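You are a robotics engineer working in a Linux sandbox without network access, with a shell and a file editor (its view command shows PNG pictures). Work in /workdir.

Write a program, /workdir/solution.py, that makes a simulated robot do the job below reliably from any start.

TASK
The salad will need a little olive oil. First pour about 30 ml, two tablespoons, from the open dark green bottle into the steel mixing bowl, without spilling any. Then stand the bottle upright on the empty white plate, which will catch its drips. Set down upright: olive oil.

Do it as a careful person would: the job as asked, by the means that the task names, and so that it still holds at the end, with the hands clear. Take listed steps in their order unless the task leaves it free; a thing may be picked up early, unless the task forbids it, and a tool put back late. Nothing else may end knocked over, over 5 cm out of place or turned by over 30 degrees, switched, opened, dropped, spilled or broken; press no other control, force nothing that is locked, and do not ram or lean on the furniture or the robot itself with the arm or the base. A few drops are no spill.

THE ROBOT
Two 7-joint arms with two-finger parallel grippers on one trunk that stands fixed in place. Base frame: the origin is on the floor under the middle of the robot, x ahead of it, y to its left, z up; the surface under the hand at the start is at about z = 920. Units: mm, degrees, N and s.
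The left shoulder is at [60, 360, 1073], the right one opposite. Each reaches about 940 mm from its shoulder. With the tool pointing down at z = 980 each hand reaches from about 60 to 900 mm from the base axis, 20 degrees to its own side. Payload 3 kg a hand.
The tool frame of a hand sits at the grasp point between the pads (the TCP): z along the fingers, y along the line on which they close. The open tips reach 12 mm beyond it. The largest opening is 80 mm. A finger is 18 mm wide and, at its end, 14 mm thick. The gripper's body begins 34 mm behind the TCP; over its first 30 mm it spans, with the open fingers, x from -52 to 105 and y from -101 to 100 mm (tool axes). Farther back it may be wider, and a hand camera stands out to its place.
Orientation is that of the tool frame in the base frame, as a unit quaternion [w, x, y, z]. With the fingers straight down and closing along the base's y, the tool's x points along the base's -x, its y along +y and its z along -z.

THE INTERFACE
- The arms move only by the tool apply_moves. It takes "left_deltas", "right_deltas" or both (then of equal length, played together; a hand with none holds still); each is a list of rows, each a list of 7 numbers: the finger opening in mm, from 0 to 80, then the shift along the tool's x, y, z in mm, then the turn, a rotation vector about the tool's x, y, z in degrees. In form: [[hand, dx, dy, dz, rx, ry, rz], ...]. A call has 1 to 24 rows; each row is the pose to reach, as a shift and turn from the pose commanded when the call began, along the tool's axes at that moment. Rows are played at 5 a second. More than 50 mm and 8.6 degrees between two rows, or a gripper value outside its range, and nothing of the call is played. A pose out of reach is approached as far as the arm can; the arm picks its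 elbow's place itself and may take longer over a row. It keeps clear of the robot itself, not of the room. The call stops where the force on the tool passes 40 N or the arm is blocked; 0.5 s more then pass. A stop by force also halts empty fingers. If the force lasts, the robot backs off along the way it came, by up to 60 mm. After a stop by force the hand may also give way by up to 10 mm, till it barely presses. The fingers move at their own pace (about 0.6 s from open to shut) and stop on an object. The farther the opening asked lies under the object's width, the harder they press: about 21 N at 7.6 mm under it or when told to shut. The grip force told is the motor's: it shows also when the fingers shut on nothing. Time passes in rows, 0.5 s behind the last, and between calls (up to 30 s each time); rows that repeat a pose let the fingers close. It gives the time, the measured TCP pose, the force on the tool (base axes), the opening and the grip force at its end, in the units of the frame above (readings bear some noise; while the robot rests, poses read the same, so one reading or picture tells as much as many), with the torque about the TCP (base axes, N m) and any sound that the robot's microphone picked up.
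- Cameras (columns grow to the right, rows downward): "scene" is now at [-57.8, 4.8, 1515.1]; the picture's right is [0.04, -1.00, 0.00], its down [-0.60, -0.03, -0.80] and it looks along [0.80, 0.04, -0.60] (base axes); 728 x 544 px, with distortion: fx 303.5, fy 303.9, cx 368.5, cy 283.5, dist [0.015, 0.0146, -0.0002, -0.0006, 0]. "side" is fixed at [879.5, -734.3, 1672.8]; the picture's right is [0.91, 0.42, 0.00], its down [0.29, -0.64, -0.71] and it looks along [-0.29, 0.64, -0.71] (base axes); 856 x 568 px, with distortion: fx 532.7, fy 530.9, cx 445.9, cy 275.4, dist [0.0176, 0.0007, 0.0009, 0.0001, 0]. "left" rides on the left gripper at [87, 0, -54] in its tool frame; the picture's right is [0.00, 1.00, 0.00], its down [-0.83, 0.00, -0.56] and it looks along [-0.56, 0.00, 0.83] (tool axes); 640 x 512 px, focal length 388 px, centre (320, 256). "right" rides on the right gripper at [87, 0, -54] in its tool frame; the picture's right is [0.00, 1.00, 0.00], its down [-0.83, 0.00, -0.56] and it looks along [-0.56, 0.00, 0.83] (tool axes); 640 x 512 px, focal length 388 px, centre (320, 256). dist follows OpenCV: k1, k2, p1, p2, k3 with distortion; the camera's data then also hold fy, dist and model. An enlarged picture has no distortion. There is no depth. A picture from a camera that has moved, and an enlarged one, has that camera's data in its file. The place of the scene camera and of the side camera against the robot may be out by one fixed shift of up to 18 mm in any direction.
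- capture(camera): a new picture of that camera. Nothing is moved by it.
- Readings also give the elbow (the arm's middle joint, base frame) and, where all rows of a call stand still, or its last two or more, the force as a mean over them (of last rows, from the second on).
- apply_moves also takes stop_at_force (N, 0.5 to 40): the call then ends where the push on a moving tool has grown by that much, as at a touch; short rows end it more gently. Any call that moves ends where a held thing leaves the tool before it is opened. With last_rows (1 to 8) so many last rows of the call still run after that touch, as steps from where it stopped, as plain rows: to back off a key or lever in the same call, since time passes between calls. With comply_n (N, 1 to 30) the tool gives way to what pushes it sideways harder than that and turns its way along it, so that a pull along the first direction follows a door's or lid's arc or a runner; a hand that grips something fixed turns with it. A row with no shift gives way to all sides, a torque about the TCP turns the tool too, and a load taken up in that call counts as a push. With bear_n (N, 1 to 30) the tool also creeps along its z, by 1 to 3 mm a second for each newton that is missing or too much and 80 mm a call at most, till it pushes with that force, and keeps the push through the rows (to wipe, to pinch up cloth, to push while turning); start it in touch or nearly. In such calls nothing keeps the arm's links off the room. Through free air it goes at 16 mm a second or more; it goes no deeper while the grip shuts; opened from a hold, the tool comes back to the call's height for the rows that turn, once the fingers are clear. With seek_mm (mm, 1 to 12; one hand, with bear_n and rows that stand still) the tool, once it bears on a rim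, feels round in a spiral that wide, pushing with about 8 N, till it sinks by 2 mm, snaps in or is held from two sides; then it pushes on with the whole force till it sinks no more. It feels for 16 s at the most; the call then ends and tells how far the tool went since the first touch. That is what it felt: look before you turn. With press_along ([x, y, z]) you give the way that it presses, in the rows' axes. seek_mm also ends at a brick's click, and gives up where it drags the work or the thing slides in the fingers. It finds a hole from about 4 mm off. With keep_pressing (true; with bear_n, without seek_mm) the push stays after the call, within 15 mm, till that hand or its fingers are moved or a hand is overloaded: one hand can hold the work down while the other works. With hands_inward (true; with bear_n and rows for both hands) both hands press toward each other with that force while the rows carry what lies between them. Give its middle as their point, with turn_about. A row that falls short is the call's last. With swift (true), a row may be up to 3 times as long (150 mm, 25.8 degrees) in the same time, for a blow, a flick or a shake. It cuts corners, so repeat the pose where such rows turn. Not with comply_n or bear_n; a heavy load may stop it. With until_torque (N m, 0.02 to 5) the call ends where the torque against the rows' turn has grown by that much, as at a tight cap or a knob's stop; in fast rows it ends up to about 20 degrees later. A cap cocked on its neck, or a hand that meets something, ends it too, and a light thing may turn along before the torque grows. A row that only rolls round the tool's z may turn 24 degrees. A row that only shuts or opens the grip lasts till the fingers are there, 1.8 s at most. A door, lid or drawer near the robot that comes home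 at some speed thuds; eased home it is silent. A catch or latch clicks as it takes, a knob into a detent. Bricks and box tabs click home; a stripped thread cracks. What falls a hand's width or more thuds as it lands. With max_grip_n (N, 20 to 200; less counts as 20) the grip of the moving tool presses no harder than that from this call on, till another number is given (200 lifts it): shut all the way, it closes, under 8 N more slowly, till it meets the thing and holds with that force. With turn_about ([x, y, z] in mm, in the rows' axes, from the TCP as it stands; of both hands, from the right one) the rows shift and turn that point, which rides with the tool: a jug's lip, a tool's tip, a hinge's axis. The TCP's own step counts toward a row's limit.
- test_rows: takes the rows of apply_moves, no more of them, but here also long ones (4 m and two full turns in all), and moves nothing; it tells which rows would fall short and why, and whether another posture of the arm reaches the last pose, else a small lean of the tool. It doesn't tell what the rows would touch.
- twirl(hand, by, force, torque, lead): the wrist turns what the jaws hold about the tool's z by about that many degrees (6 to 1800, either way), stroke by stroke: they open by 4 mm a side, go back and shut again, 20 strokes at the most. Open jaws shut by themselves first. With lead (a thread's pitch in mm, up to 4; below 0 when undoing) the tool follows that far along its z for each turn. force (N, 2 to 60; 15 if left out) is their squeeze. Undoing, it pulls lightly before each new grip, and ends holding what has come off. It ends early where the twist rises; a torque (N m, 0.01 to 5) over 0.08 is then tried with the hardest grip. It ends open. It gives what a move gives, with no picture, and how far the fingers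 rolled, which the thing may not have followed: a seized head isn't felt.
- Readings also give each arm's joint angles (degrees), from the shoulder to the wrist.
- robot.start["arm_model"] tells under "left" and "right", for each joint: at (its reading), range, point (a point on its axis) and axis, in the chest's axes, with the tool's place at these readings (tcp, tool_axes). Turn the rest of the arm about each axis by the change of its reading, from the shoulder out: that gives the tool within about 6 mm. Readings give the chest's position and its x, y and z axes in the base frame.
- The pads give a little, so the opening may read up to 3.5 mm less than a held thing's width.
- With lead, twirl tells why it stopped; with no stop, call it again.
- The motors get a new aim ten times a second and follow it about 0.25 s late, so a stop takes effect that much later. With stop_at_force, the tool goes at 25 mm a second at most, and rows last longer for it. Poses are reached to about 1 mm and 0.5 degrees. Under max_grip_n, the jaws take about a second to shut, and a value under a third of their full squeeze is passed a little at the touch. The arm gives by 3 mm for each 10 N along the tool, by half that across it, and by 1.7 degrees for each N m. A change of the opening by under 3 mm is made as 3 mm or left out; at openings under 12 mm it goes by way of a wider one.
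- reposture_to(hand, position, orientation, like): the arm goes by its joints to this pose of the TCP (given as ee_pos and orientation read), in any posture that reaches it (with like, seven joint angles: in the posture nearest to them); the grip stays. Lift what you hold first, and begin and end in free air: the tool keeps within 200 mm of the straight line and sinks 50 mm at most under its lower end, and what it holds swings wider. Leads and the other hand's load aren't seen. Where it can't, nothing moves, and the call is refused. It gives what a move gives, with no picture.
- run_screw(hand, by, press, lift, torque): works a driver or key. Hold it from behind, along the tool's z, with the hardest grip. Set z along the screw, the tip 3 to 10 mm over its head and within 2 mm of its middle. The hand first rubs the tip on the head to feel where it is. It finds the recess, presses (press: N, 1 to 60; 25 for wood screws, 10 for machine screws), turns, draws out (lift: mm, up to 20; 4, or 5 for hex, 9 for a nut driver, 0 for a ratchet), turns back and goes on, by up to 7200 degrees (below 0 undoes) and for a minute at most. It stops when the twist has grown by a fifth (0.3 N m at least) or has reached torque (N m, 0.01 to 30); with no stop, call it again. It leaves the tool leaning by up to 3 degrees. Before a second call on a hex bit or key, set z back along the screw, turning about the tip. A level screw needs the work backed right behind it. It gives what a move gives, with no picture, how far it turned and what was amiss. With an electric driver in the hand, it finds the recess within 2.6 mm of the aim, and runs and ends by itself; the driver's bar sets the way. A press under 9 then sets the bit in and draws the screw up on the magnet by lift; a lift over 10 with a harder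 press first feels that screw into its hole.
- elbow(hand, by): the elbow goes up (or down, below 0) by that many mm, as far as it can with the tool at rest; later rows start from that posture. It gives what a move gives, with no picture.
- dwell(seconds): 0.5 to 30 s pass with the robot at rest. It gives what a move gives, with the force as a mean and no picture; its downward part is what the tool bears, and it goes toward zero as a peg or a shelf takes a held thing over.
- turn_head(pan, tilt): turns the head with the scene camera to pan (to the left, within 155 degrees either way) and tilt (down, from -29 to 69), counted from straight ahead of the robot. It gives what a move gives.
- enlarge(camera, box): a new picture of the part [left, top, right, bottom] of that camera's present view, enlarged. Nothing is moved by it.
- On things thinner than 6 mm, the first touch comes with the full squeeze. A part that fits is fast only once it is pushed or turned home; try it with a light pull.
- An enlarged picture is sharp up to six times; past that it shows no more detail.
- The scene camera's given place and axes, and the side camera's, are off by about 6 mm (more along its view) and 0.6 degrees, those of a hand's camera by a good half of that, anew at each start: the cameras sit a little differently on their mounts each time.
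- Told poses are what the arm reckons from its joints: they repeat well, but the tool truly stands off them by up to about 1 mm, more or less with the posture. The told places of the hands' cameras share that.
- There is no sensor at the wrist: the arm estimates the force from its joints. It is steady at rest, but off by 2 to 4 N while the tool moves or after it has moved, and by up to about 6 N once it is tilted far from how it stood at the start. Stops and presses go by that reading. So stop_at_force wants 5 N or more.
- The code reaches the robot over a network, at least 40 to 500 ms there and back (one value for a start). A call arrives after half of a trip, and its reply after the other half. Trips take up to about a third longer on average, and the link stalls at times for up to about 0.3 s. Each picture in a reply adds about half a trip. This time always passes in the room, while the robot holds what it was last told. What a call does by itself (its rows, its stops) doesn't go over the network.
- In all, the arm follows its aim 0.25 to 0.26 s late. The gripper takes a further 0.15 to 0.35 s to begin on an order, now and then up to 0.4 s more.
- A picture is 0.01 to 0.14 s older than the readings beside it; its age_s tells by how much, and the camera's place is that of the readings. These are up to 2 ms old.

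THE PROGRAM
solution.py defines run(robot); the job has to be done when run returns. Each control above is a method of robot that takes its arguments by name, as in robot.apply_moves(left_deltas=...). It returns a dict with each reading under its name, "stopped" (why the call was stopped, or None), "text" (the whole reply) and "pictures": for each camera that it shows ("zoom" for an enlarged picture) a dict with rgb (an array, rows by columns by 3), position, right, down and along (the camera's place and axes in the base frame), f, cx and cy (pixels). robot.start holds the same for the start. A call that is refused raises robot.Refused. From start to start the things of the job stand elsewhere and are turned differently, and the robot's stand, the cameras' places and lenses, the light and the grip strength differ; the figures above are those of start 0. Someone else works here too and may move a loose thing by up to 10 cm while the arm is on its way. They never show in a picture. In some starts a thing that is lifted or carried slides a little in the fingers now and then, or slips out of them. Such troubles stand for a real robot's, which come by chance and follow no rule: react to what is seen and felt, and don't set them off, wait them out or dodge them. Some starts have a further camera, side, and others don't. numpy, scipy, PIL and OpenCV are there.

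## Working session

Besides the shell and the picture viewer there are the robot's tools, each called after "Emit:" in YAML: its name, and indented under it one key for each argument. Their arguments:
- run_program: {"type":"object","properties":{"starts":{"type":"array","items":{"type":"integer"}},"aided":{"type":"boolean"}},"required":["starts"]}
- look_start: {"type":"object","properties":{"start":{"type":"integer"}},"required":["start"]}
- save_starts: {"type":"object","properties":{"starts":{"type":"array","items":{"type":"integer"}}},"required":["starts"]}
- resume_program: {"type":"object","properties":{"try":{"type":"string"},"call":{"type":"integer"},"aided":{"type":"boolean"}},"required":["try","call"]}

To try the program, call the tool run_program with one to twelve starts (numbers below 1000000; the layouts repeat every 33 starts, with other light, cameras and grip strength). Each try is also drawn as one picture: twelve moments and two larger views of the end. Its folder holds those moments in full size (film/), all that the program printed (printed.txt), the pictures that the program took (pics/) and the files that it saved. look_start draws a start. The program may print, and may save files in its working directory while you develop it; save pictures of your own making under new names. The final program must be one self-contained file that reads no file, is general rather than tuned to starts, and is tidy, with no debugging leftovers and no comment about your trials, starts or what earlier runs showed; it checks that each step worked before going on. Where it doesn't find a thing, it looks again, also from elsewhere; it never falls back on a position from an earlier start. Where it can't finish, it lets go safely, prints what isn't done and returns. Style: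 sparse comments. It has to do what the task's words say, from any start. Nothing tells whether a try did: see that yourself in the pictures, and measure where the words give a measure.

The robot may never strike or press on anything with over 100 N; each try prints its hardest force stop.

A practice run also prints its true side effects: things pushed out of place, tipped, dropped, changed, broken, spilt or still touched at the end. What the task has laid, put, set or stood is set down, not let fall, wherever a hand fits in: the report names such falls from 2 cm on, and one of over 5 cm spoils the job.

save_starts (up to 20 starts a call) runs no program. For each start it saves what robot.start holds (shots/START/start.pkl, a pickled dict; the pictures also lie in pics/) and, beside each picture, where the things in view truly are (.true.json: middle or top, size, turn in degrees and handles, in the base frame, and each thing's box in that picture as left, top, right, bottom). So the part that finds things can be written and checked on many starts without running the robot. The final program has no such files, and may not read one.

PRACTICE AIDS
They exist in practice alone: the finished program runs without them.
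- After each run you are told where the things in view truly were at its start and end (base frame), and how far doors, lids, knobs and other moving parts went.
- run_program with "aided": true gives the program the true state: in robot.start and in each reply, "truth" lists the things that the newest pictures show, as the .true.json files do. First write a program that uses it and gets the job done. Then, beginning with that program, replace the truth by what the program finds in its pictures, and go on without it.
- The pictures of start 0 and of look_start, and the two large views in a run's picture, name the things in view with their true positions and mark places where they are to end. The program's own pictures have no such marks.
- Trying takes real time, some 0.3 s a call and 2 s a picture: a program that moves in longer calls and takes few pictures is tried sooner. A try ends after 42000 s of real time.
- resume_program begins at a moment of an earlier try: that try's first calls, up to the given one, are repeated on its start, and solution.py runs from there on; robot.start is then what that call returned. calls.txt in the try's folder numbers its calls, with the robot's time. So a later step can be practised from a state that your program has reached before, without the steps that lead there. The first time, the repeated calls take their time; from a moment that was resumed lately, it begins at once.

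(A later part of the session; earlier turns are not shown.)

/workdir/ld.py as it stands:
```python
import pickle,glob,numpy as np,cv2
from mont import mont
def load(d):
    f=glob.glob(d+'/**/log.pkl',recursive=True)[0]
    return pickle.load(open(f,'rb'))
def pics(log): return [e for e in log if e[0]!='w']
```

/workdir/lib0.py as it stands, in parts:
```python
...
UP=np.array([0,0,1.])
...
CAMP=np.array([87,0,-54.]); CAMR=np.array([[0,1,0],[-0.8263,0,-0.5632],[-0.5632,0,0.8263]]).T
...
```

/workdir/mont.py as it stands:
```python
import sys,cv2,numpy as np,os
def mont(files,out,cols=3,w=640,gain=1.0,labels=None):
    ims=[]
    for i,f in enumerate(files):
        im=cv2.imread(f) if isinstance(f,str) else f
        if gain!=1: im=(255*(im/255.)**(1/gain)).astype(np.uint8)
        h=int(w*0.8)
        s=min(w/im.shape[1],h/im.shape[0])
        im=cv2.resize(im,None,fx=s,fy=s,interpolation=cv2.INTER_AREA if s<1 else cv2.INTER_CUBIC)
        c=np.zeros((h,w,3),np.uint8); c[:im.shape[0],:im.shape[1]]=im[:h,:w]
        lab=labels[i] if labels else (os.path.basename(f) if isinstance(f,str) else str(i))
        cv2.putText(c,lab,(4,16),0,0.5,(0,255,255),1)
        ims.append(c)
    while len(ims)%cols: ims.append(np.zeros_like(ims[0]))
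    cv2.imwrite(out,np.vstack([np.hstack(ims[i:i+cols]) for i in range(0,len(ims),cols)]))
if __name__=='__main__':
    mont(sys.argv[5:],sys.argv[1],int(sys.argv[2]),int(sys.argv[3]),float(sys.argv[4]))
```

View /workdir/view/m.png

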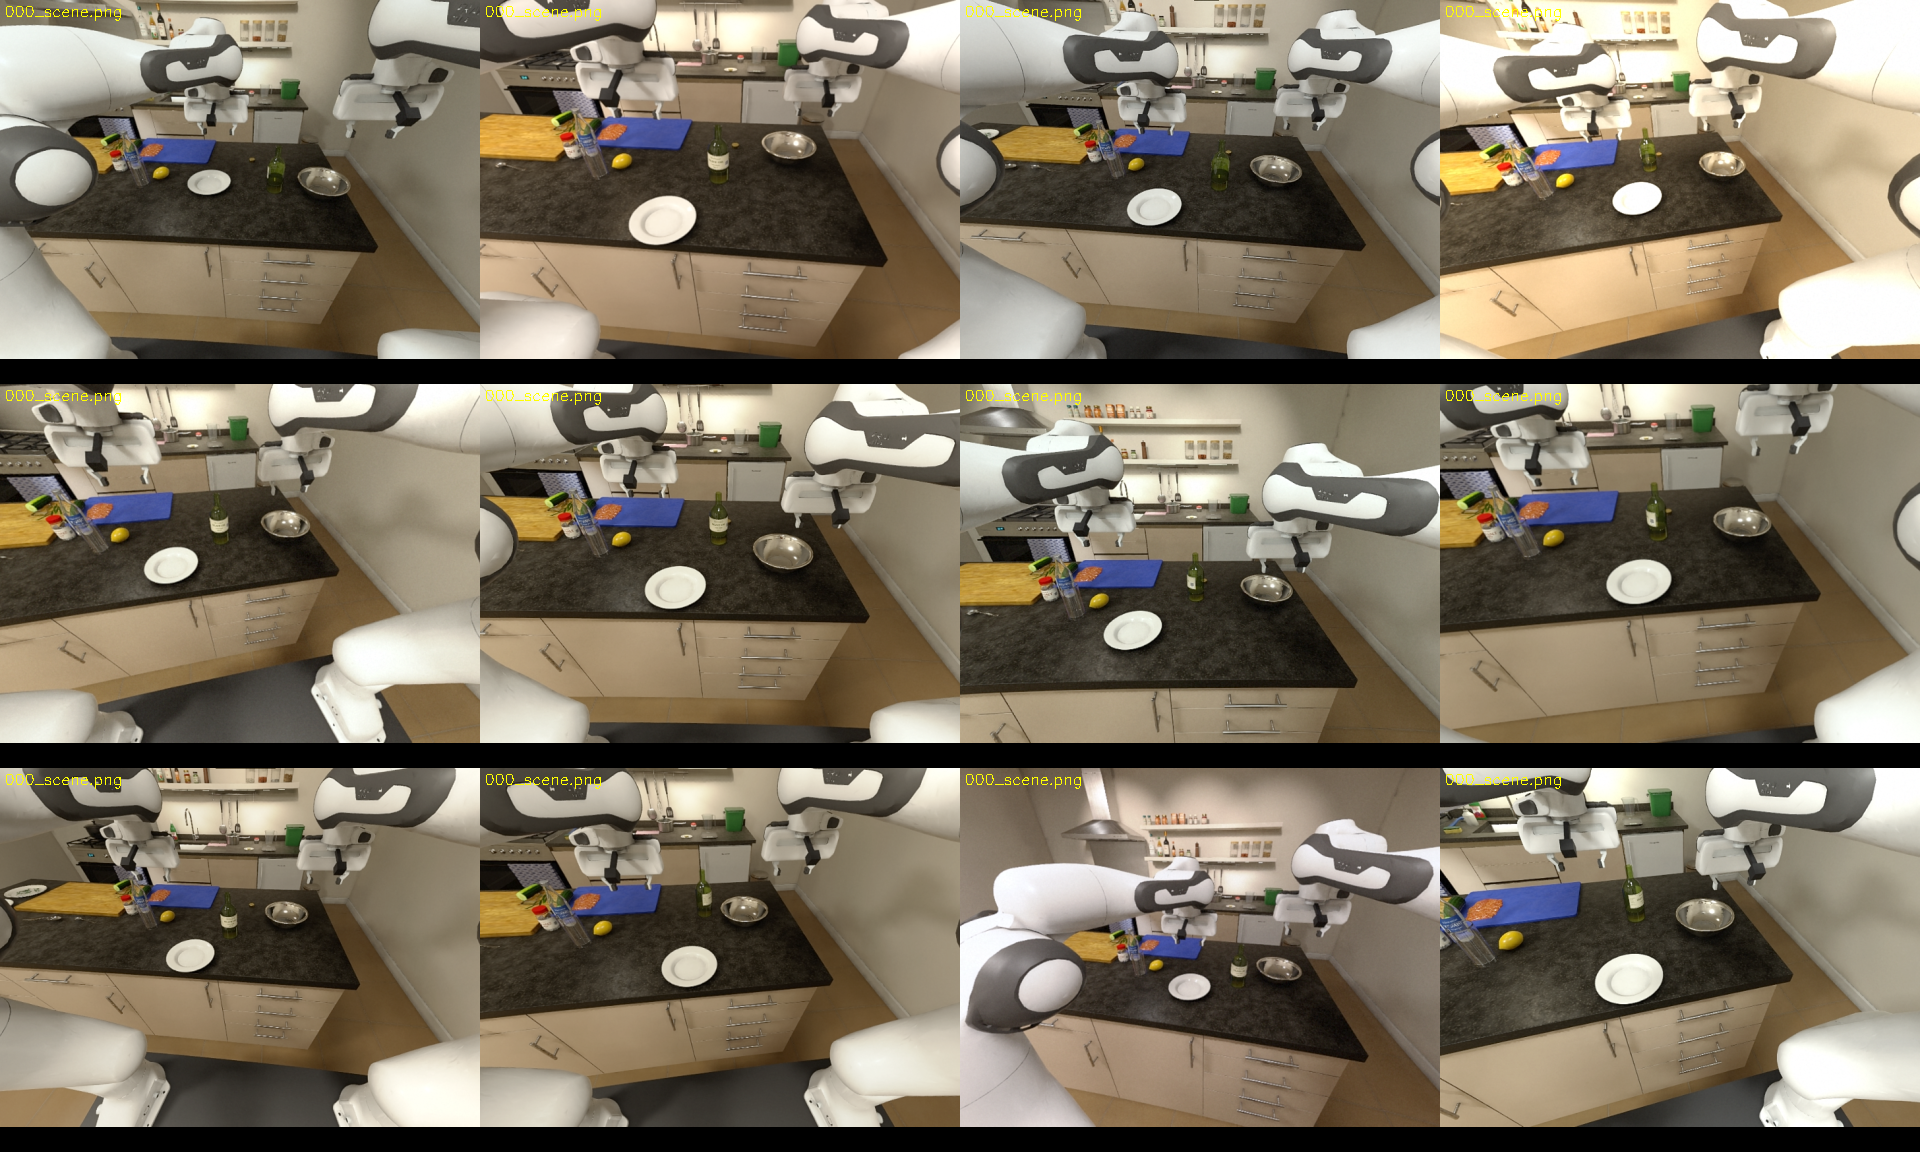

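```bash
cd /workdir && python3 mont.py view/m.png 4 480 1.4 $(for i in 1 3 6 10; do ls runs/006_start$i/pics/*right.png | tail -4; done)
```

```text
(no output)
```

View /workdir/view/m.png

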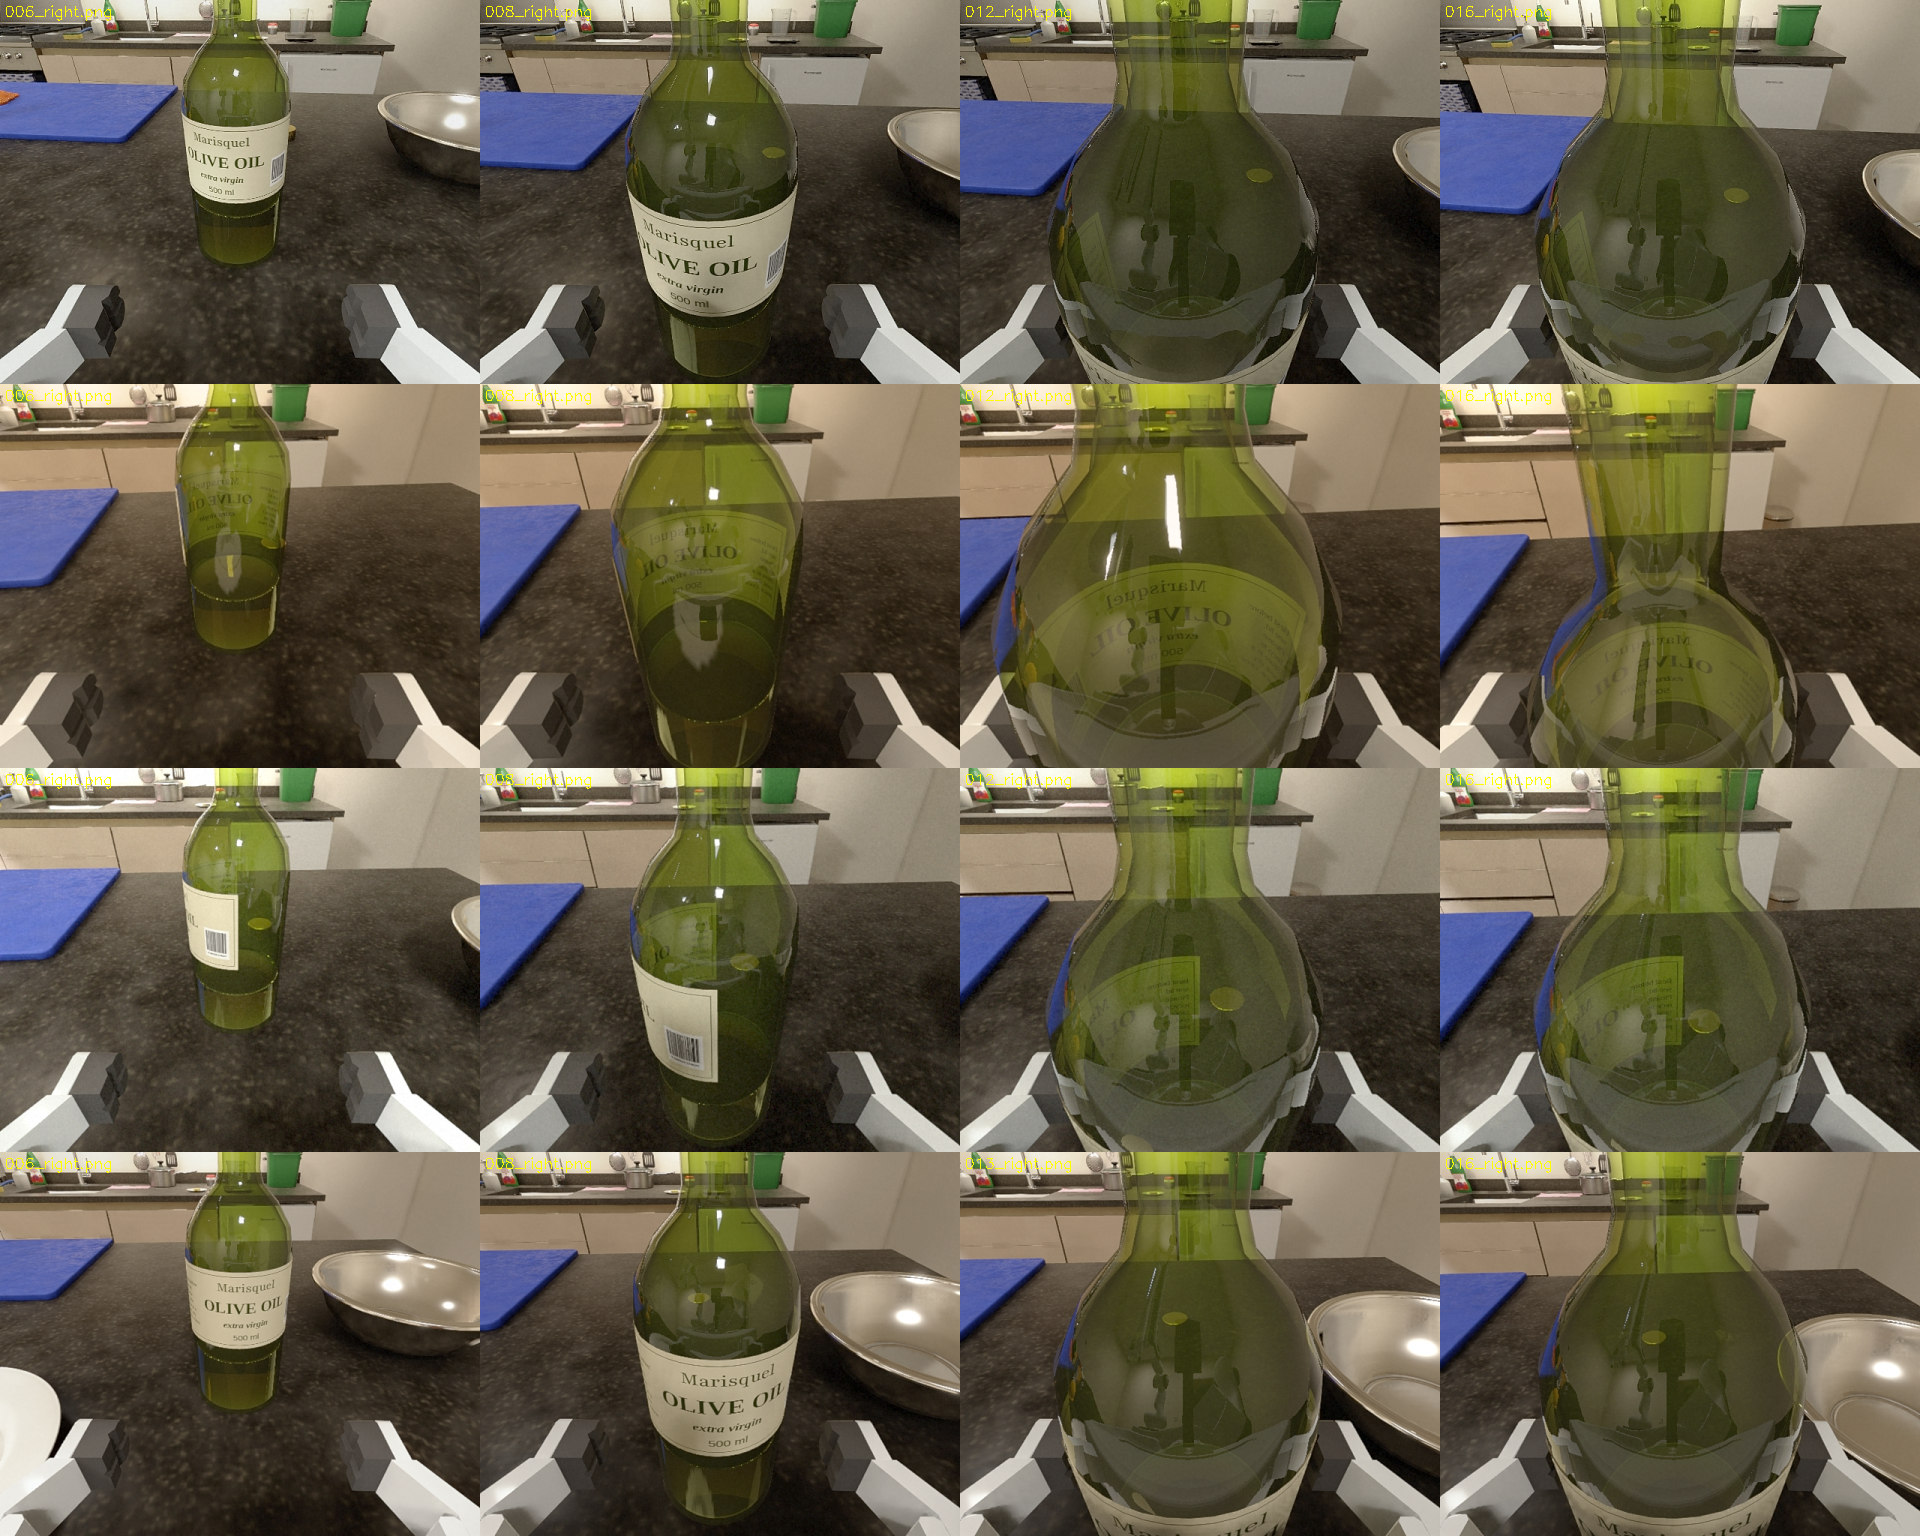

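```bash
cd /workdir && cat > prof.py <<'E'
from ld import *
import numpy as np,cv2
from scipy.ndimage import map_coordinates,gaussian_filter
from lib0 import *
log=load('runs/008_start2')
for e in log: print(e[0],[ (o['name'][:8],o['centre'],o['tilt']) for o in e[2] if 'bottle' in o['name']],e[1]['position'])
d={e[0]:e for e in log}
outs=[]
for tag,hr in (('top',(115,240)),('bottom',(-10,115))):
    pic=d[tag][1]; c=np.array([o for o in d[tag][2] if 'bottle' in o['name']][0]['centre']); foot=c-UP*114
    v=c-pic['position']; v[2]=0; D=np.linalg.norm(v); v/=D; l=np.cross(UP,v)
    hs=np.arange(hr[1],hr[0],-0.125); rs=np.arange(-50,50,0.125)
    X=foot+hs[:,None,None]*UP+rs[None,:,None]*l-(rs[None,:,None]**2/D)*v
    q=X-pic['position']; u=pic['cx']+pic['f']*(q@pic['right'])/(q@pic['along'])-.5; w=pic['cy']+pic['f']*(q@pic['down'])/(q@pic['along'])-.5
    im=cv2.remap(pic['rgb'],u.astype('f4'),w.astype('f4'),cv2.INTER_CUBIC)
    outs.append(im[...,::-1])
    g=gaussian_filter(np.log(im[...,2]+10.),(3,2),order=(0,1))
    for i in range(0,len(hs),24):
        a=g[i,:400]; b=g[i,400:]
        ia=np.argmax(a<0.45*a.min()); ia+=np.argmin(a[ia:ia+8]); bb=b[::-1]; ib=np.argmax(bb>0.45*bb.max()); ib+=np.argmax(bb[ib:ib+8])
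        L=rs[ia]; Rr=rs[::-1][ib]; r=(Rr-L)/2
        print(hs[i],round(r/np.sqrt(1-r*r/D/D),2),round((Rr+L)/2,2),end=' | ')
cv2.imwrite('view/m.png',np.hstack(outs))
E
python3 prof.py
```

```text
wide [('olive oi', [686.0, -121.0, 1163.0], 1), ('oil bott', [1000.0, -50.0, 929.0], 0)] [ 700.   269.8 1161. ]
hand [('olive oi', [686.0, -121.0, 1163.0], 1), ('oil bott', [1000.0, -50.0, 929.0], 0)] [ 699.8  269.8 1161. ]
wide2 [('olive oi', [686.0, -121.0, 1163.0], 1), ('oil bott', [1000.0, -50.0, 929.0], 0)] [ 700.   269.7 1215.9]
top [('olive oi', [686.0, -121.0, 1163.0], 1), ('oil bott', [1000.0, -50.0, 929.0], 0)] [ 699.9  269.8 1216.1]
wide3 [('olive oi', [686.0, -121.0, 1163.0], 1), ('oil bott', [1000.0, -50.0, 929.0], 0)] [ 700.   270.1 1076.2]
bottom [('olive oi', [686.0, -121.0, 1163.0], 1), ('oil bott', [1000.0, -50.0, 929.0], 0)] [ 700.   270.1 1076.2]
240.0 39.26 10.81 | 237.0 38.24 -10.19 | 234.0 12.57 2.44 | 231.0 12.01 3.88 | 228.0 11.94 3.94 | 225.0 11.94 3.94 | 222.0 11.94 3.94 | 219.0 11.94 3.94 | 216.0 12.01 3.88 | 213.0 13.45 2.31 | 210.0 11.94 3.81 | 207.0 11.94 3.81 | 204.0 11.94 3.81 | 201.0 11.94 3.81 | 198.0 11.94 3.69 | 195.0 12.01 3.75 | 192.0 12.01 3.75 | 189.0 12.57 3.69 | 186.0 13.51 3.62 | 183.0 12.19 5.94 | 180.0 16.83 4.06 | 177.0 19.78 4.12 | 174.0 24.86 1.94 | 171.0 25.49 3.94 | 168.0 27.44 3.75 | 165.0 31.1 2.0 | 162.0 31.1 3.75 | 159.0 32.99 3.75 | 156.0 36.41 2.0 | 153.0 35.33 3.56 | 150.0 37.42 2.0 | 147.0 37.93 1.88 | 144.0 36.91 3.5 | 141.0 37.48 3.44 | 138.0 37.67 3.5 | 135.0 37.8 3.62 | 132.0 39.26 2.06 | 129.0 40.02 1.31 | 126.0 39.39 1.94 | 123.0 38.69 2.62 | 120.0 38.05 3.25 | 117.0 22.03 19.12 | 115.0 18.27 -18.0 | 112.0 29.52 -7.19 | 109.0 39.13 1.81 | 106.0 30.21 -7.88 | 103.0 30.53 -8.19 | 100.0 40.08 0.62 | 97.0 40.46 0.38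 | 94.0 39.32 1.5 | 91.0 39.32 1.5 | 88.0 39.26 1.44 | 85.0 39.32 1.5 | 82.0 37.74 2.94 | 79.0 38.62 2.06 | 76.0 38.5 1.94 | 73.0 38.5 1.94 | 70.0 38.5 1.94 | 67.0 38.5 1.94 | 64.0 38.5 1.94 | 61.0 38.37 1.94 | 58.0 39.32 1.12 | 55.0 39.26 1.06 | 52.0 39.26 1.06 | 49.0 39.32 1.12 | 46.0 39.26 1.06 | 43.0 39.26 1.06 | 40.0 39.26 1.06 | 37.0 36.09 4.19 | 34.0 36.03 4.12 | 31.0 36.09 4.19 | 28.0 36.09 4.19 | 25.0 36.03 4.12 | 22.0 36.03 4.12 | 19.0 36.03 4.12 | 16.0 32.11 0.38 | 13.0 37.17 3.0 | 10.0 39.26 0.94 | 7.0 37.36 0.94 | 4.0 33.94 1.06 | 1.0 46.83 2.12 | -2.0 43.96 0.44 | -5.0 44.85 -5.06 | -8.0 48.68 0.31 | 
```

View /workdir/view/m.png

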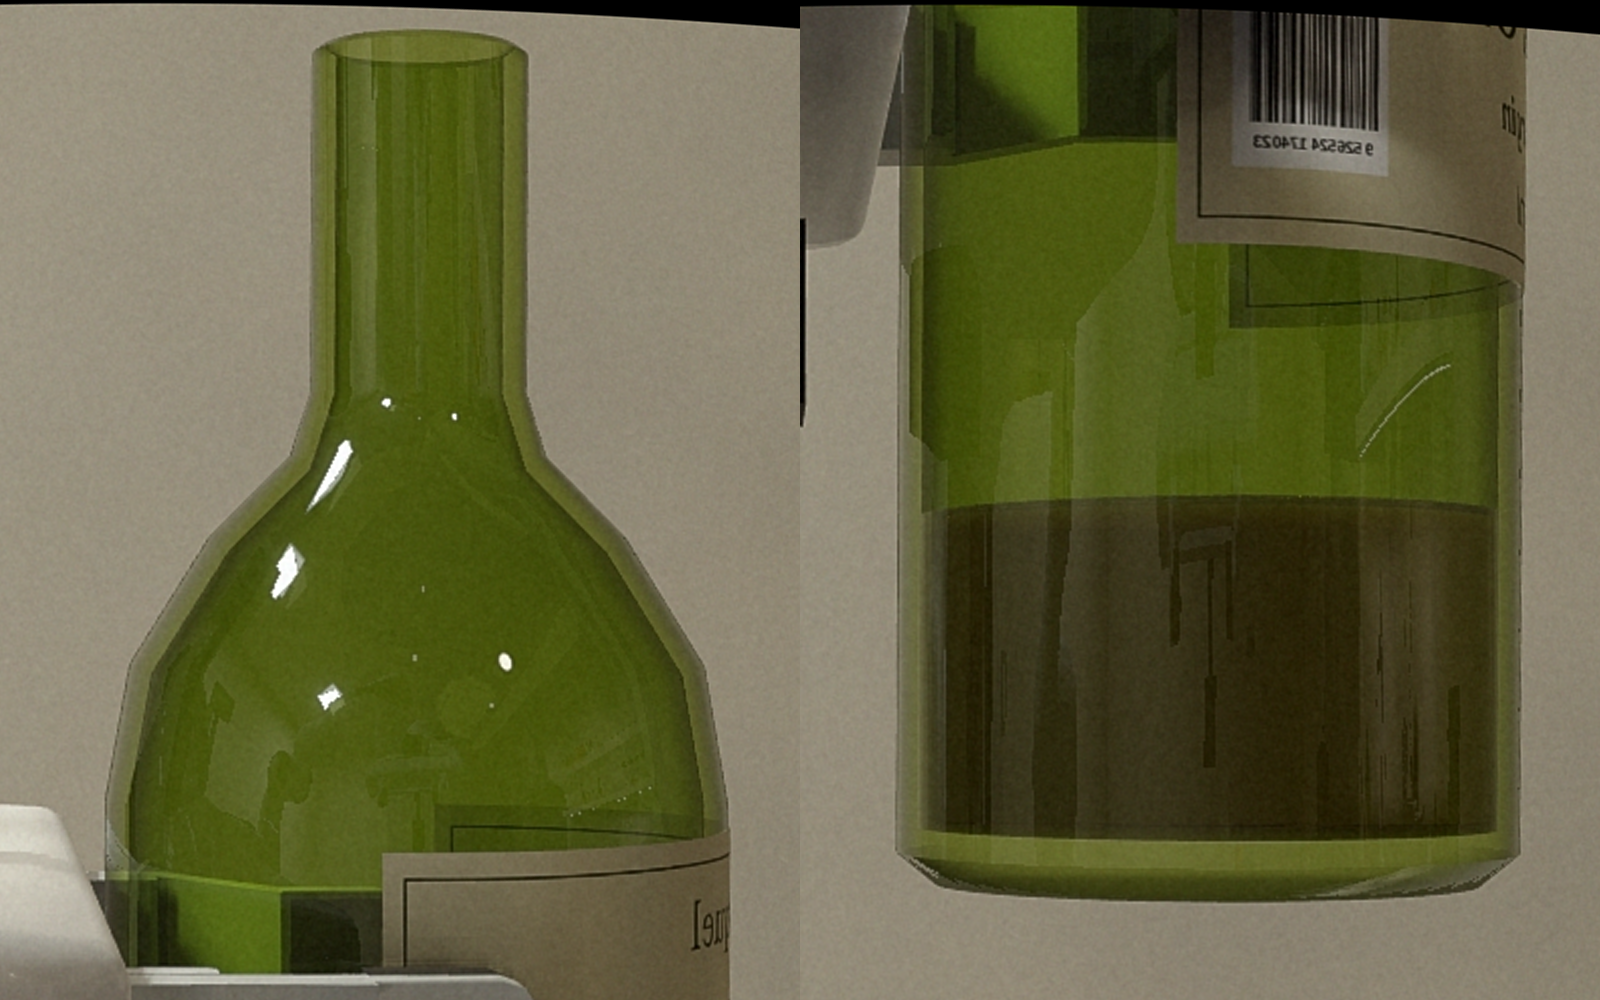

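```bash
cd /workdir && cat > vis.py <<'E'
import cv2
import numpy as np
from scipy.ndimage import gaussian_filter1d, map_coordinates, maximum_filter
from scipy.spatial.transform import Rotation

UP = np.array([0.0, 0.0, 1.0])
COUNTER = 920.0
WORK_AREA = (300, 1080, -560, 560)

# Outer wall of the bottle as (height, radius), and the radius of the oil in it.
BOTTLE_WALL = np.array([(0, 33.3), (4.4, 38.7), (133, 38.7), (151.3, 35.9), (167.5, 26),
                        (177.8, 15.8), (185.5, 13.5), (228, 13.5)])
BOTTLE_HEIGHT = 228.0
OIL_RADIUS = 36.0
RIMS = {'bowl': (114.5, 69.0), 'plate': (104.3, 23.0)}


def unit(v):
    return v / np.linalg.norm(v, axis=-1, keepdims=True)


def ring(count):
    a = np.arange(count) * 2 * np.pi / count
    return np.c_[np.cos(a), np.sin(a), np.zeros(count)]


def floor_grid(area, step):
    x, y = np.meshgrid(np.arange(area[0], area[1], step), np.arange(area[2], area[3], step))
    return np.stack([x, y, np.full(x.shape, COUNTER)], -1).astype(float)


def peaks(score, grid, count):
    score = np.nan_to_num(score, nan=-9)
    top = score == maximum_filter(score, 7)
    order = np.argsort(-score[top])[:count]
    return list(zip(score[top][order], grid[top][order]))


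def seen_mean(values, share):
    """Mean over the last axis; NaN where less than that share of it is in the picture."""
    seen = np.isfinite(values)
    mean = np.where(seen, values, 0).sum(-1) / np.maximum(seen.sum(-1), 1)
    return np.where(seen.mean(-1) >= share, mean, np.nan)


def sample(image, uv):
    return map_coordinates(image, [uv[..., 1], uv[..., 0]], order=1, cval=np.nan)


class View:
    """A picture with its camera; shift corrects the camera's place along its own axes."""

    def __init__(self, picture, shift=(0, 0, 0)):
        self.axes = np.array([picture[k] for k in ('right', 'down', 'along')], float)
        self.eye = np.asarray(picture['position'], float) + np.asarray(shift) @ self.axes
        self.focal = np.array([picture['f'], picture.get('fy', picture['f'])], float)
        self.centre = np.array([picture['cx'], picture['cy']]) - 0.5
        self.dist = picture.get('dist')
        log = np.log(picture['rgb'].astype(np.float32) + 12)
        red, green, blue = cv2.split(log)
        self.light = (red + green + blue) / 3
        self.warm, self.olive = [c - np.median(c[::4, ::4]) for c in (red - green, green - blue)]

    def pixel(self, points):
        q = (points - self.eye) @ self.axes.T
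        n = q[..., :2] / np.maximum(q[..., 2:], 1)
        if self.dist is not None:
            r2 = np.minimum((n ** 2).sum(-1, keepdims=True), 4)
            n = n * (1 + self.dist[0] * r2 + self.dist[1] * r2 ** 2)
        return n * self.focal + self.centre

    def at(self, image, points):
        return sample(image, self.pixel(points))

    def scale(self, point):
        return self.focal[0] / max((point - self.eye) @ self.axes[2], 1)


def fit_outline(outline, start, spread, strength, reaches, least):
    """Moves the parameters of outline(params) -> (pixels, outward normals) onto edges.

    strength(uv) rates edges along lines of pixels that cross the outline outward.
    Returns the parameters, and for each point whether it lies on an edge (NaN if unseen).
    """
    start, spread = np.array(start, float), np.array(spread, float)
    params = start.copy()
    for reach in reaches:
        uv, normal = outline(params)
        steps = np.arange(-reach - 3, reach + 3.1, 0.5)
        rating = strength(uv[:, None] + steps[:, None] * normal[:, None])
        seen = np.isfinite(rating[:, len(steps) // 2])
        rating = np.nan_to_num(rating)
        best = np.argmax(rating * np.exp(-0.5 * (steps / reach) ** 2), 1)
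        rows = np.arange(len(uv))
        for _ in range(3):
            best = np.clip(best, 1, len(steps) - 2)
            best += np.argmax([rating[rows, best + k] for k in (-1, 0, 1)], 0) - 1
        best = np.clip(best, 1, len(steps) - 2)
        a, b, c = (rating[rows, best + k] for k in (-1, 0, 1))
        gap = steps[best] + np.clip(0.25 * (c - a) / np.maximum(2 * b - a - c, 1e-6), -0.3, 0.3)
        trust = np.clip(b / least - 0.5, 0, 1) * seen
        slope = np.stack([((outline(params + 0.02 * d)[0] - uv) * normal).sum(1) / 0.02
                          for d in np.diag(spread)], 1)
        move = np.zeros(len(params))
        for width in np.array([1, 0.6, 0.35, 0.25, 0.25]) * max(reach, 3):
            weight = trust / (1 + ((gap - slope @ move) / width) ** 2) ** 2 / 4
            move = np.linalg.solve(slope.T * weight @ slope + np.eye(len(params)),
                                   slope.T * weight @ gap - (params - start) / spread)
        params += move * spread
    on_edge = (np.abs(gap - slope @ move) < max(0.4 * reach, 1.2)) * trust
    return params, np.where(seen, on_edge, np.nan)


def fall(image, uv, blur=1.6):
    """How steeply the image falls along each line of pixels, per pixel."""
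    return -2 * gaussian_filter1d(sample(image, uv), blur, axis=1, order=1, mode='nearest', truncate=3)


def project_edge(view, points, outward):
    uv = view.pixel(points)
    return uv, unit(view.pixel(points + 0.1 * outward) - uv + 1e-9)


def fit_rim(view, kind, guess, reach=14):
    """Middle of the bowl or plate, from its bright rim, and the share of the rim confirmed."""
    radius, height = RIMS[kind]
    spokes = ring(120)

    def outline(p):
        rim = np.array([p[0], p[1], COUNTER + height]) + p[2] * spokes
        uv, along = project_edge(view, rim, np.cross(UP, spokes))
        return uv, along[:, ::-1] * [-1, 1]

    wide = max(reach * view.scale(guess), 4)
    reaches = [wide, max(wide / 2, 3), max(wide / 4, 3), max(wide / 6, 2.5)]
    p, on_edge = fit_outline(outline, [guess[0], guess[1], radius], [30, 30, 2],
                             lambda uv: fall(view.light, uv), reaches, 0.06)
    quality = np.nan_to_num(seen_mean(on_edge, 0.45)) * (abs(p[2] / radius - 1) < 0.055)
    return np.array([p[0], p[1], COUNTER]), float(quality), p[2]


def find_rim(view, kind, area=WORK_AREA):
    radius, height = RIMS[kind]
    grid, spokes = floor_grid(area, 8), ring(32)
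    middle = grid[:, :, None] + height * UP
    inner = np.fmax(*[view.at(view.light, middle + (radius - d) * spokes) for d in (3, 10)])
    outer = view.at(view.light, middle + (radius + 10) * spokes)
    score = seen_mean(np.clip((inner - outer) / 0.6, -0.5, 1), 0.5)
    best, best_quality = None, 0.55
    for value, guess in peaks(score, grid, 4):
        if value < 0.35:
            break
        place, quality, r = fit_rim(view, kind, guess)
        disc = (ring(24)[:, None] * np.linspace(0.2, 0.9, 6)[:, None]).reshape(-1, 3)
        inside = view.at(view.light, place + height * UP + radius * disc)
        if quality <= best_quality:
            continue
        uneven = np.subtract(*np.nanpercentile(inside, [85, 35]))
        best, best_quality = (place, quality, r, uneven, value), quality
    return best


def bottle_outline(view, foot, axis=UP):
    """Pixels and outward normals of the bottle's outline, and their heights on the bottle."""
    h = np.arange(6, BOTTLE_HEIGHT - 2, 2.0)
    r = np.interp(h, *BOTTLE_WALL.T)
    slope = np.gradient(r, h)
    to_eye = view.eye - foot
    eye_height = to_eye @ axis
    level = to_eye - eye_height * axis
    front = unit(level)
    side = np.cross(axis, front)
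    cos = np.clip((r - slope * (h - eye_height)) / np.linalg.norm(level), -1, 1)
    angle = np.r_[np.arccos(cos), -np.arccos(cos), np.linspace(-1.2, 1.2, 30)]
    h, r = np.r_[h, h, np.full(30, 3.5)], np.r_[r, r, np.full(30, 37.8)]
    out = np.outer(np.cos(angle), front) + np.outer(np.sin(angle), side)
    points = foot + np.outer(h, axis) + r[:, None] * out
    normal = out - np.outer(np.r_[slope, slope, np.zeros(30)], axis)
    normal[-30:] = np.cross(np.cross(axis, out[-30:]), points[-30:] - view.eye)
    normal[-30:] *= -np.sign(normal[-30:] @ axis)[:, None]
    uv, along = project_edge(view, points, unit(np.cross(normal, points - view.eye)))
    return uv, along[:, ::-1] * [1, -1], h


def bottle_edges(view):
    def strength(uv):
        return np.hypot(np.maximum(fall(view.olive, uv), 0), np.minimum(np.abs(fall(view.light, uv)), 0.25))
    return strength


def fit_bottle(view, guess, reach=10):
    """Foot of the bottle standing near guess, and the share of its outline confirmed."""
    wide = max(reach * view.scale(guess + 110 * UP), 4)
    reaches = [wide, max(wide / 2, 3), max(wide / 4, 3), 3, 3]
    p, on_edge = fit_outline(lambda p: bottle_outline(view, p)[:2], guess, [20, 20, 0.5],
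                             bottle_edges(view), reaches, 0.025)
    return np.array([p[0], p[1], guess[2]]), float(np.nan_to_num(seen_mean(on_edge, 0.4)))


def green_score(view, feet):
    """How well green glass fills the bottle's outline, for each place of its foot."""
    h = np.r_[np.linspace(8, 62, 5), 85, 115, np.linspace(140, 218, 6)]
    r = np.interp(h, *BOTTLE_WALL.T)[:, None]
    side = unit(np.cross(UP, feet - view.eye))[..., None, :]
    axis = feet[..., None, :] + np.outer(h, UP)
    green = cv2.blur(view.olive - 2 * np.maximum(view.warm, 0), (3, 3))
    green = np.clip((green - 0.06) / 0.25, 0, 1)

    def band(offset):
        return view.at(green, axis + side * offset)

    inside = (band(-0.7 * r) + band(0 * r) + band(0.7 * r)) / 3
    label = (h > 70) & (h < 130)
    inside[..., label] = np.maximum(inside[..., label], 0.5)
    outside = np.fmax(band(-r - 9), band(r + 9))
    return seen_mean(inside - outside, 0.6)


def find_bottle(view, area=WORK_AREA, step=8):
    grid = floor_grid(area, step)
    value, guess = peaks(green_score(view, grid), grid, 1)[0]
    place, quality = fit_bottle(view, guess)
    return place, quality, value, guess
E
cat > t1.py <<'E'
import pickle,json,sys,time,numpy as np
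from vis import *
np.set_printoptions(precision=1,suppress=True,linewidth=200)
for cam in sys.argv[1:]:
  for i in range(20):
    s=pickle.load(open(f'shots/{i}/start.pkl','rb')); v=View(s['pictures'][cam])
    tr={o['name']:np.array(o['centre']) for c in ('scene','side','left','right') for o in json.load(open(f'shots/{i}/pics/000_{c}.true.json'))['things']}
    t=time.time(); out=f'{cam} {i:2d}'
    for k,n in (('bowl','steel mixing bowl'),('plate','salad plate')):
        b=find_rim(v,k)
        out+=f' | {k} '+('None' if b is None else f'{(b[0]-tr[n])[:2]} q{b[1]:.2f} r{b[2]:.1f} u{b[3]:.2f} v{b[4]:.2f}')
    p,q,val,g=find_bottle(v); out+=f' | {(p-tr["olive oil bottle"])[:2]} q{q:.2f} v{val:.2f} {(g-p)[:2]}'
    print(out,f'{time.time()-t:.1f}s')
E
python3 t1.py scene
```

```text
scene  0 | bowl [-12.5   3.1] q0.99 r115.2 u0.61 v0.98 | plate [3.2 1.9] q1.00 r106.9 u0.08 v1.00 | [-6.4  2.5] q0.73 v0.98 [ 0.4 -1.5] 0.4s
scene  1 | bowl [ 0.7 -4.1] q1.00 r115.4 u0.54 v1.00 | plate [ 7.1 -8.1] q1.00 r105.3 u0.03 v1.00 | [-5.6 -6.8] q0.78 v0.81 [-8.4  0.8] 0.3s
scene  2 | bowl [5.6 6.6] q1.00 r115.4 u0.54 v1.00 | plate [13.6  9. ] q1.00 r106.5 u0.03 v1.00 | [15.5  6.1] q0.79 v0.95 [ 0.5 -1.1] 0.3s
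scene  3 | bowl [-20.2   5.3] q0.96 r114.5 u0.53 v0.99 | plate [-17.8  -4.6] q1.00 r105.3 u0.00 v1.00 | [-20.1   0.3] q0.68 v0.93 [-7.9 -2.3] 0.3s
scene  4 | bowl [-11.6 -10.6] q1.00 r116.8 u0.55 v0.98 | plate [-5.9 -6.4] q1.00 r107.8 u0.03 v1.00 | [-25.9  -8.2] q0.68 v0.85 [-0.1 -0.8] 0.3s
scene  5 | bowl [-14.7  -4.3] q0.99 r114.3 u0.55 v1.00 | plate [-3.8 -8.7] q1.00 r105.4 u0.03 v1.00 | [-20.4 -10. ] q0.84 v0.86 [-5.6  1. ] 0.3s
scene  6 | bowl [  7.6 -18.2] q1.00 r117.3 u0.57 v0.98 | plate [  6.2 -10.4] q1.00 r107.4 u0.04 v1.00 | [ 13.9 -13.3] q0.84 v0.90 [-13.9  -1.7] 0.3s
scene  7 | bowl [-17.5   4.6] q0.97 r115.5 u0.51 v0.99 | plate [-12.8  -0.4] q1.00 r105.4 u0.03 v1.00 | [-29.7   1.4] q0.78 v0.87 [-6.3 -3.4] 0.3s
scene  8 | bowl [-3.5  0.3] q1.00 r116.4 u0.54 v1.00 | plate [-4.1  3.8] q1.00 r106.1 u0.03 v1.00 | [-14.3   1.5] q0.80 v0.86 [-9.7 -1.5] 0.3s
scene  9 | bowl [-30.  -13.8] q1.00 r114.0 u0.49 v1.00 | plate [-15.7 -18.1] q1.00 r104.9 u0.04 v1.00 | [-21.2 -18.2] q0.82 v0.83 [-23.8  -3.8] 0.3s
scene 10 | bowl [-23.7   1.9] q1.00 r114.5 u0.49 v1.00 | plate [-13.6  -5.2] q1.00 r105.8 u0.06 v1.00 | [-31.6  -1.6] q0.62 v0.73 [-9.4  3.6] 0.3s
scene 11 | bowl [ 5.4 -8.4] q1.00 r115.7 u0.60 v1.00 | plate [10.  -7.6] q1.00 r106.1 u0.03 v1.00 | [14.9 -8.7] q0.85 v0.87 [-5.9 -0.3] 0.3s
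scene 12 | bowl [-2.1 -4.8] q1.00 r116.3 u0.52 v1.00 | plate [ 9.2 -3.9] q1.00 r107.0 u0.04 v1.00 | [ 7.9 -5.5] q0.63 v0.82 [-4.9  0.5] 0.3s
scene 13 | bowl [ 3.5 -0.8] q1.00 r115.2 u0.59 v1.00 | plate [16.8 -2.3] q1.00 r106.7 u0.04 v1.00 | [ 6.1 -6. ] q0.66 v0.81 [-11.1  -2. ] 0.3s
scene 14 | bowl [-25.  15.] q0.93 r111.8 u0.52 v0.99 | plate [-5.9  3.2] q1.00 r104.5 u0.03 v1.00 | [-22.5   2.6] q0.72 v0.83 [-10.5  -1.6] 0.3s
scene 15 | bowl [-1.5  1.2] q1.00 r114.2 u0.52 v1.00 | plate [ 6.  -6.2] q1.00 r105.0 u0.03 v1.00 | [ 8.5 -2.9] q0.70 v0.87 [-2.5  0.9] 0.3s
scene 16 | bowl [-7.4  0.8] q1.00 r116.3 u0.61 v0.98 | plate [-1.9  6.9] q1.00 r107.0 u0.04 v1.00 | [1.1 3.5] q0.84 v0.99 [ 3.9 -0.5] 0.3s
scene 17 | bowl [ 5.6 -3.5] q1.00 r116.0 u0.53 v1.00 | plate [ 5.2 -4.2] q1.00 r105.5 u0.03 v1.00 | [ 0.4 -2.8] q0.72 v0.81 [-14.4   1.8] 0.3s
scene 18 | bowl [-15.9  -0.5] q1.00 r115.6 u0.52 v1.00 | plate [-11.5  -5.5] q1.00 r106.3 u0.07 v1.00 | [-12.5  -2.6] q0.69 v0.83 [-19.5  -3.4] 0.3s
scene 19 | bowl [11.5  3.3] q0.99 r117.2 u0.47 v0.95 | plate [8.9 7.2] q1.00 r107.5 u0.07 v1.00 | [12.3  3.5] q0.78 v0.80 [-3.3 -1.5] 0.3s
```

```bash
cd /workdir && cat > t2.py <<'E'
import pickle,json,sys,time,numpy as np
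from vis import *
from lib0 import CAMP,CAMR
from mont import mont
np.set_printoptions(precision=1,suppress=True,linewidth=200)
Lp=dict(A=(111,372),B=(127.5,372),C=(100,426),C2=(105,427),D=(126,468),E=(87,511),F=(0,482),G=(72,426.5),H=(77.5,426),I=(105,377.5))
Rp=dict(A=(521.5,374.5),B=(501,373.7),C=(528.5,428),C2=(524,428.5),D=(503,468.7),E=(539.5,511),F=(639,494.5),G=(556.5,428.7),H=(551,428))
def bp(uv,x):
    d=CAMR@np.array([(uv[0]-320)/388.2,(uv[1]-256)/388.2,1]); return CAMP+d*(x-CAMP[0])/d[0]
for k in Rp:
    x=-9 if k in 'DE' else 9
    print(k,bp(Lp[k],x),bp(Rp[k],x))
ims=[]
for i,c in ((2,'right'),(0,'left'),(5,'right'),(7,'left')):
    s=pickle.load(open(f'shots/{i}/start.pkl','rb')); im=s['pictures'][c]['rgb'][...,::-1]
    ims+= [im[342:,:212].copy(),im[342:,-212:].copy()]
mont(ims,'view/m.png',4,480,1.2)
E
python3 t2.py
```

```text
A [  9.  -51.8   9.4] [ 9.  49.7  8.6]
B [  9.  -47.7   9.4] [ 9.  44.7  8.8]
C [  9.  -47.8  -5.1] [ 9.  45.1 -5.6]
C2 [  9.  -46.6  -5.4] [ 9.  44.1 -5.7]
D [ -9.  -47.3  -4.9] [-9.  44.5 -5.1]
E [ -9.  -52.1 -14.4] [ -9.   49.1 -14.4]
F [  9.  -61.6 -16.8] [  9.   59.9 -19. ]
G [  9.  -53.8  -5.2] [ 9.  51.1 -5.8]
H [  9.  -52.7  -5.1] [ 9.  49.9 -5.6]
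```

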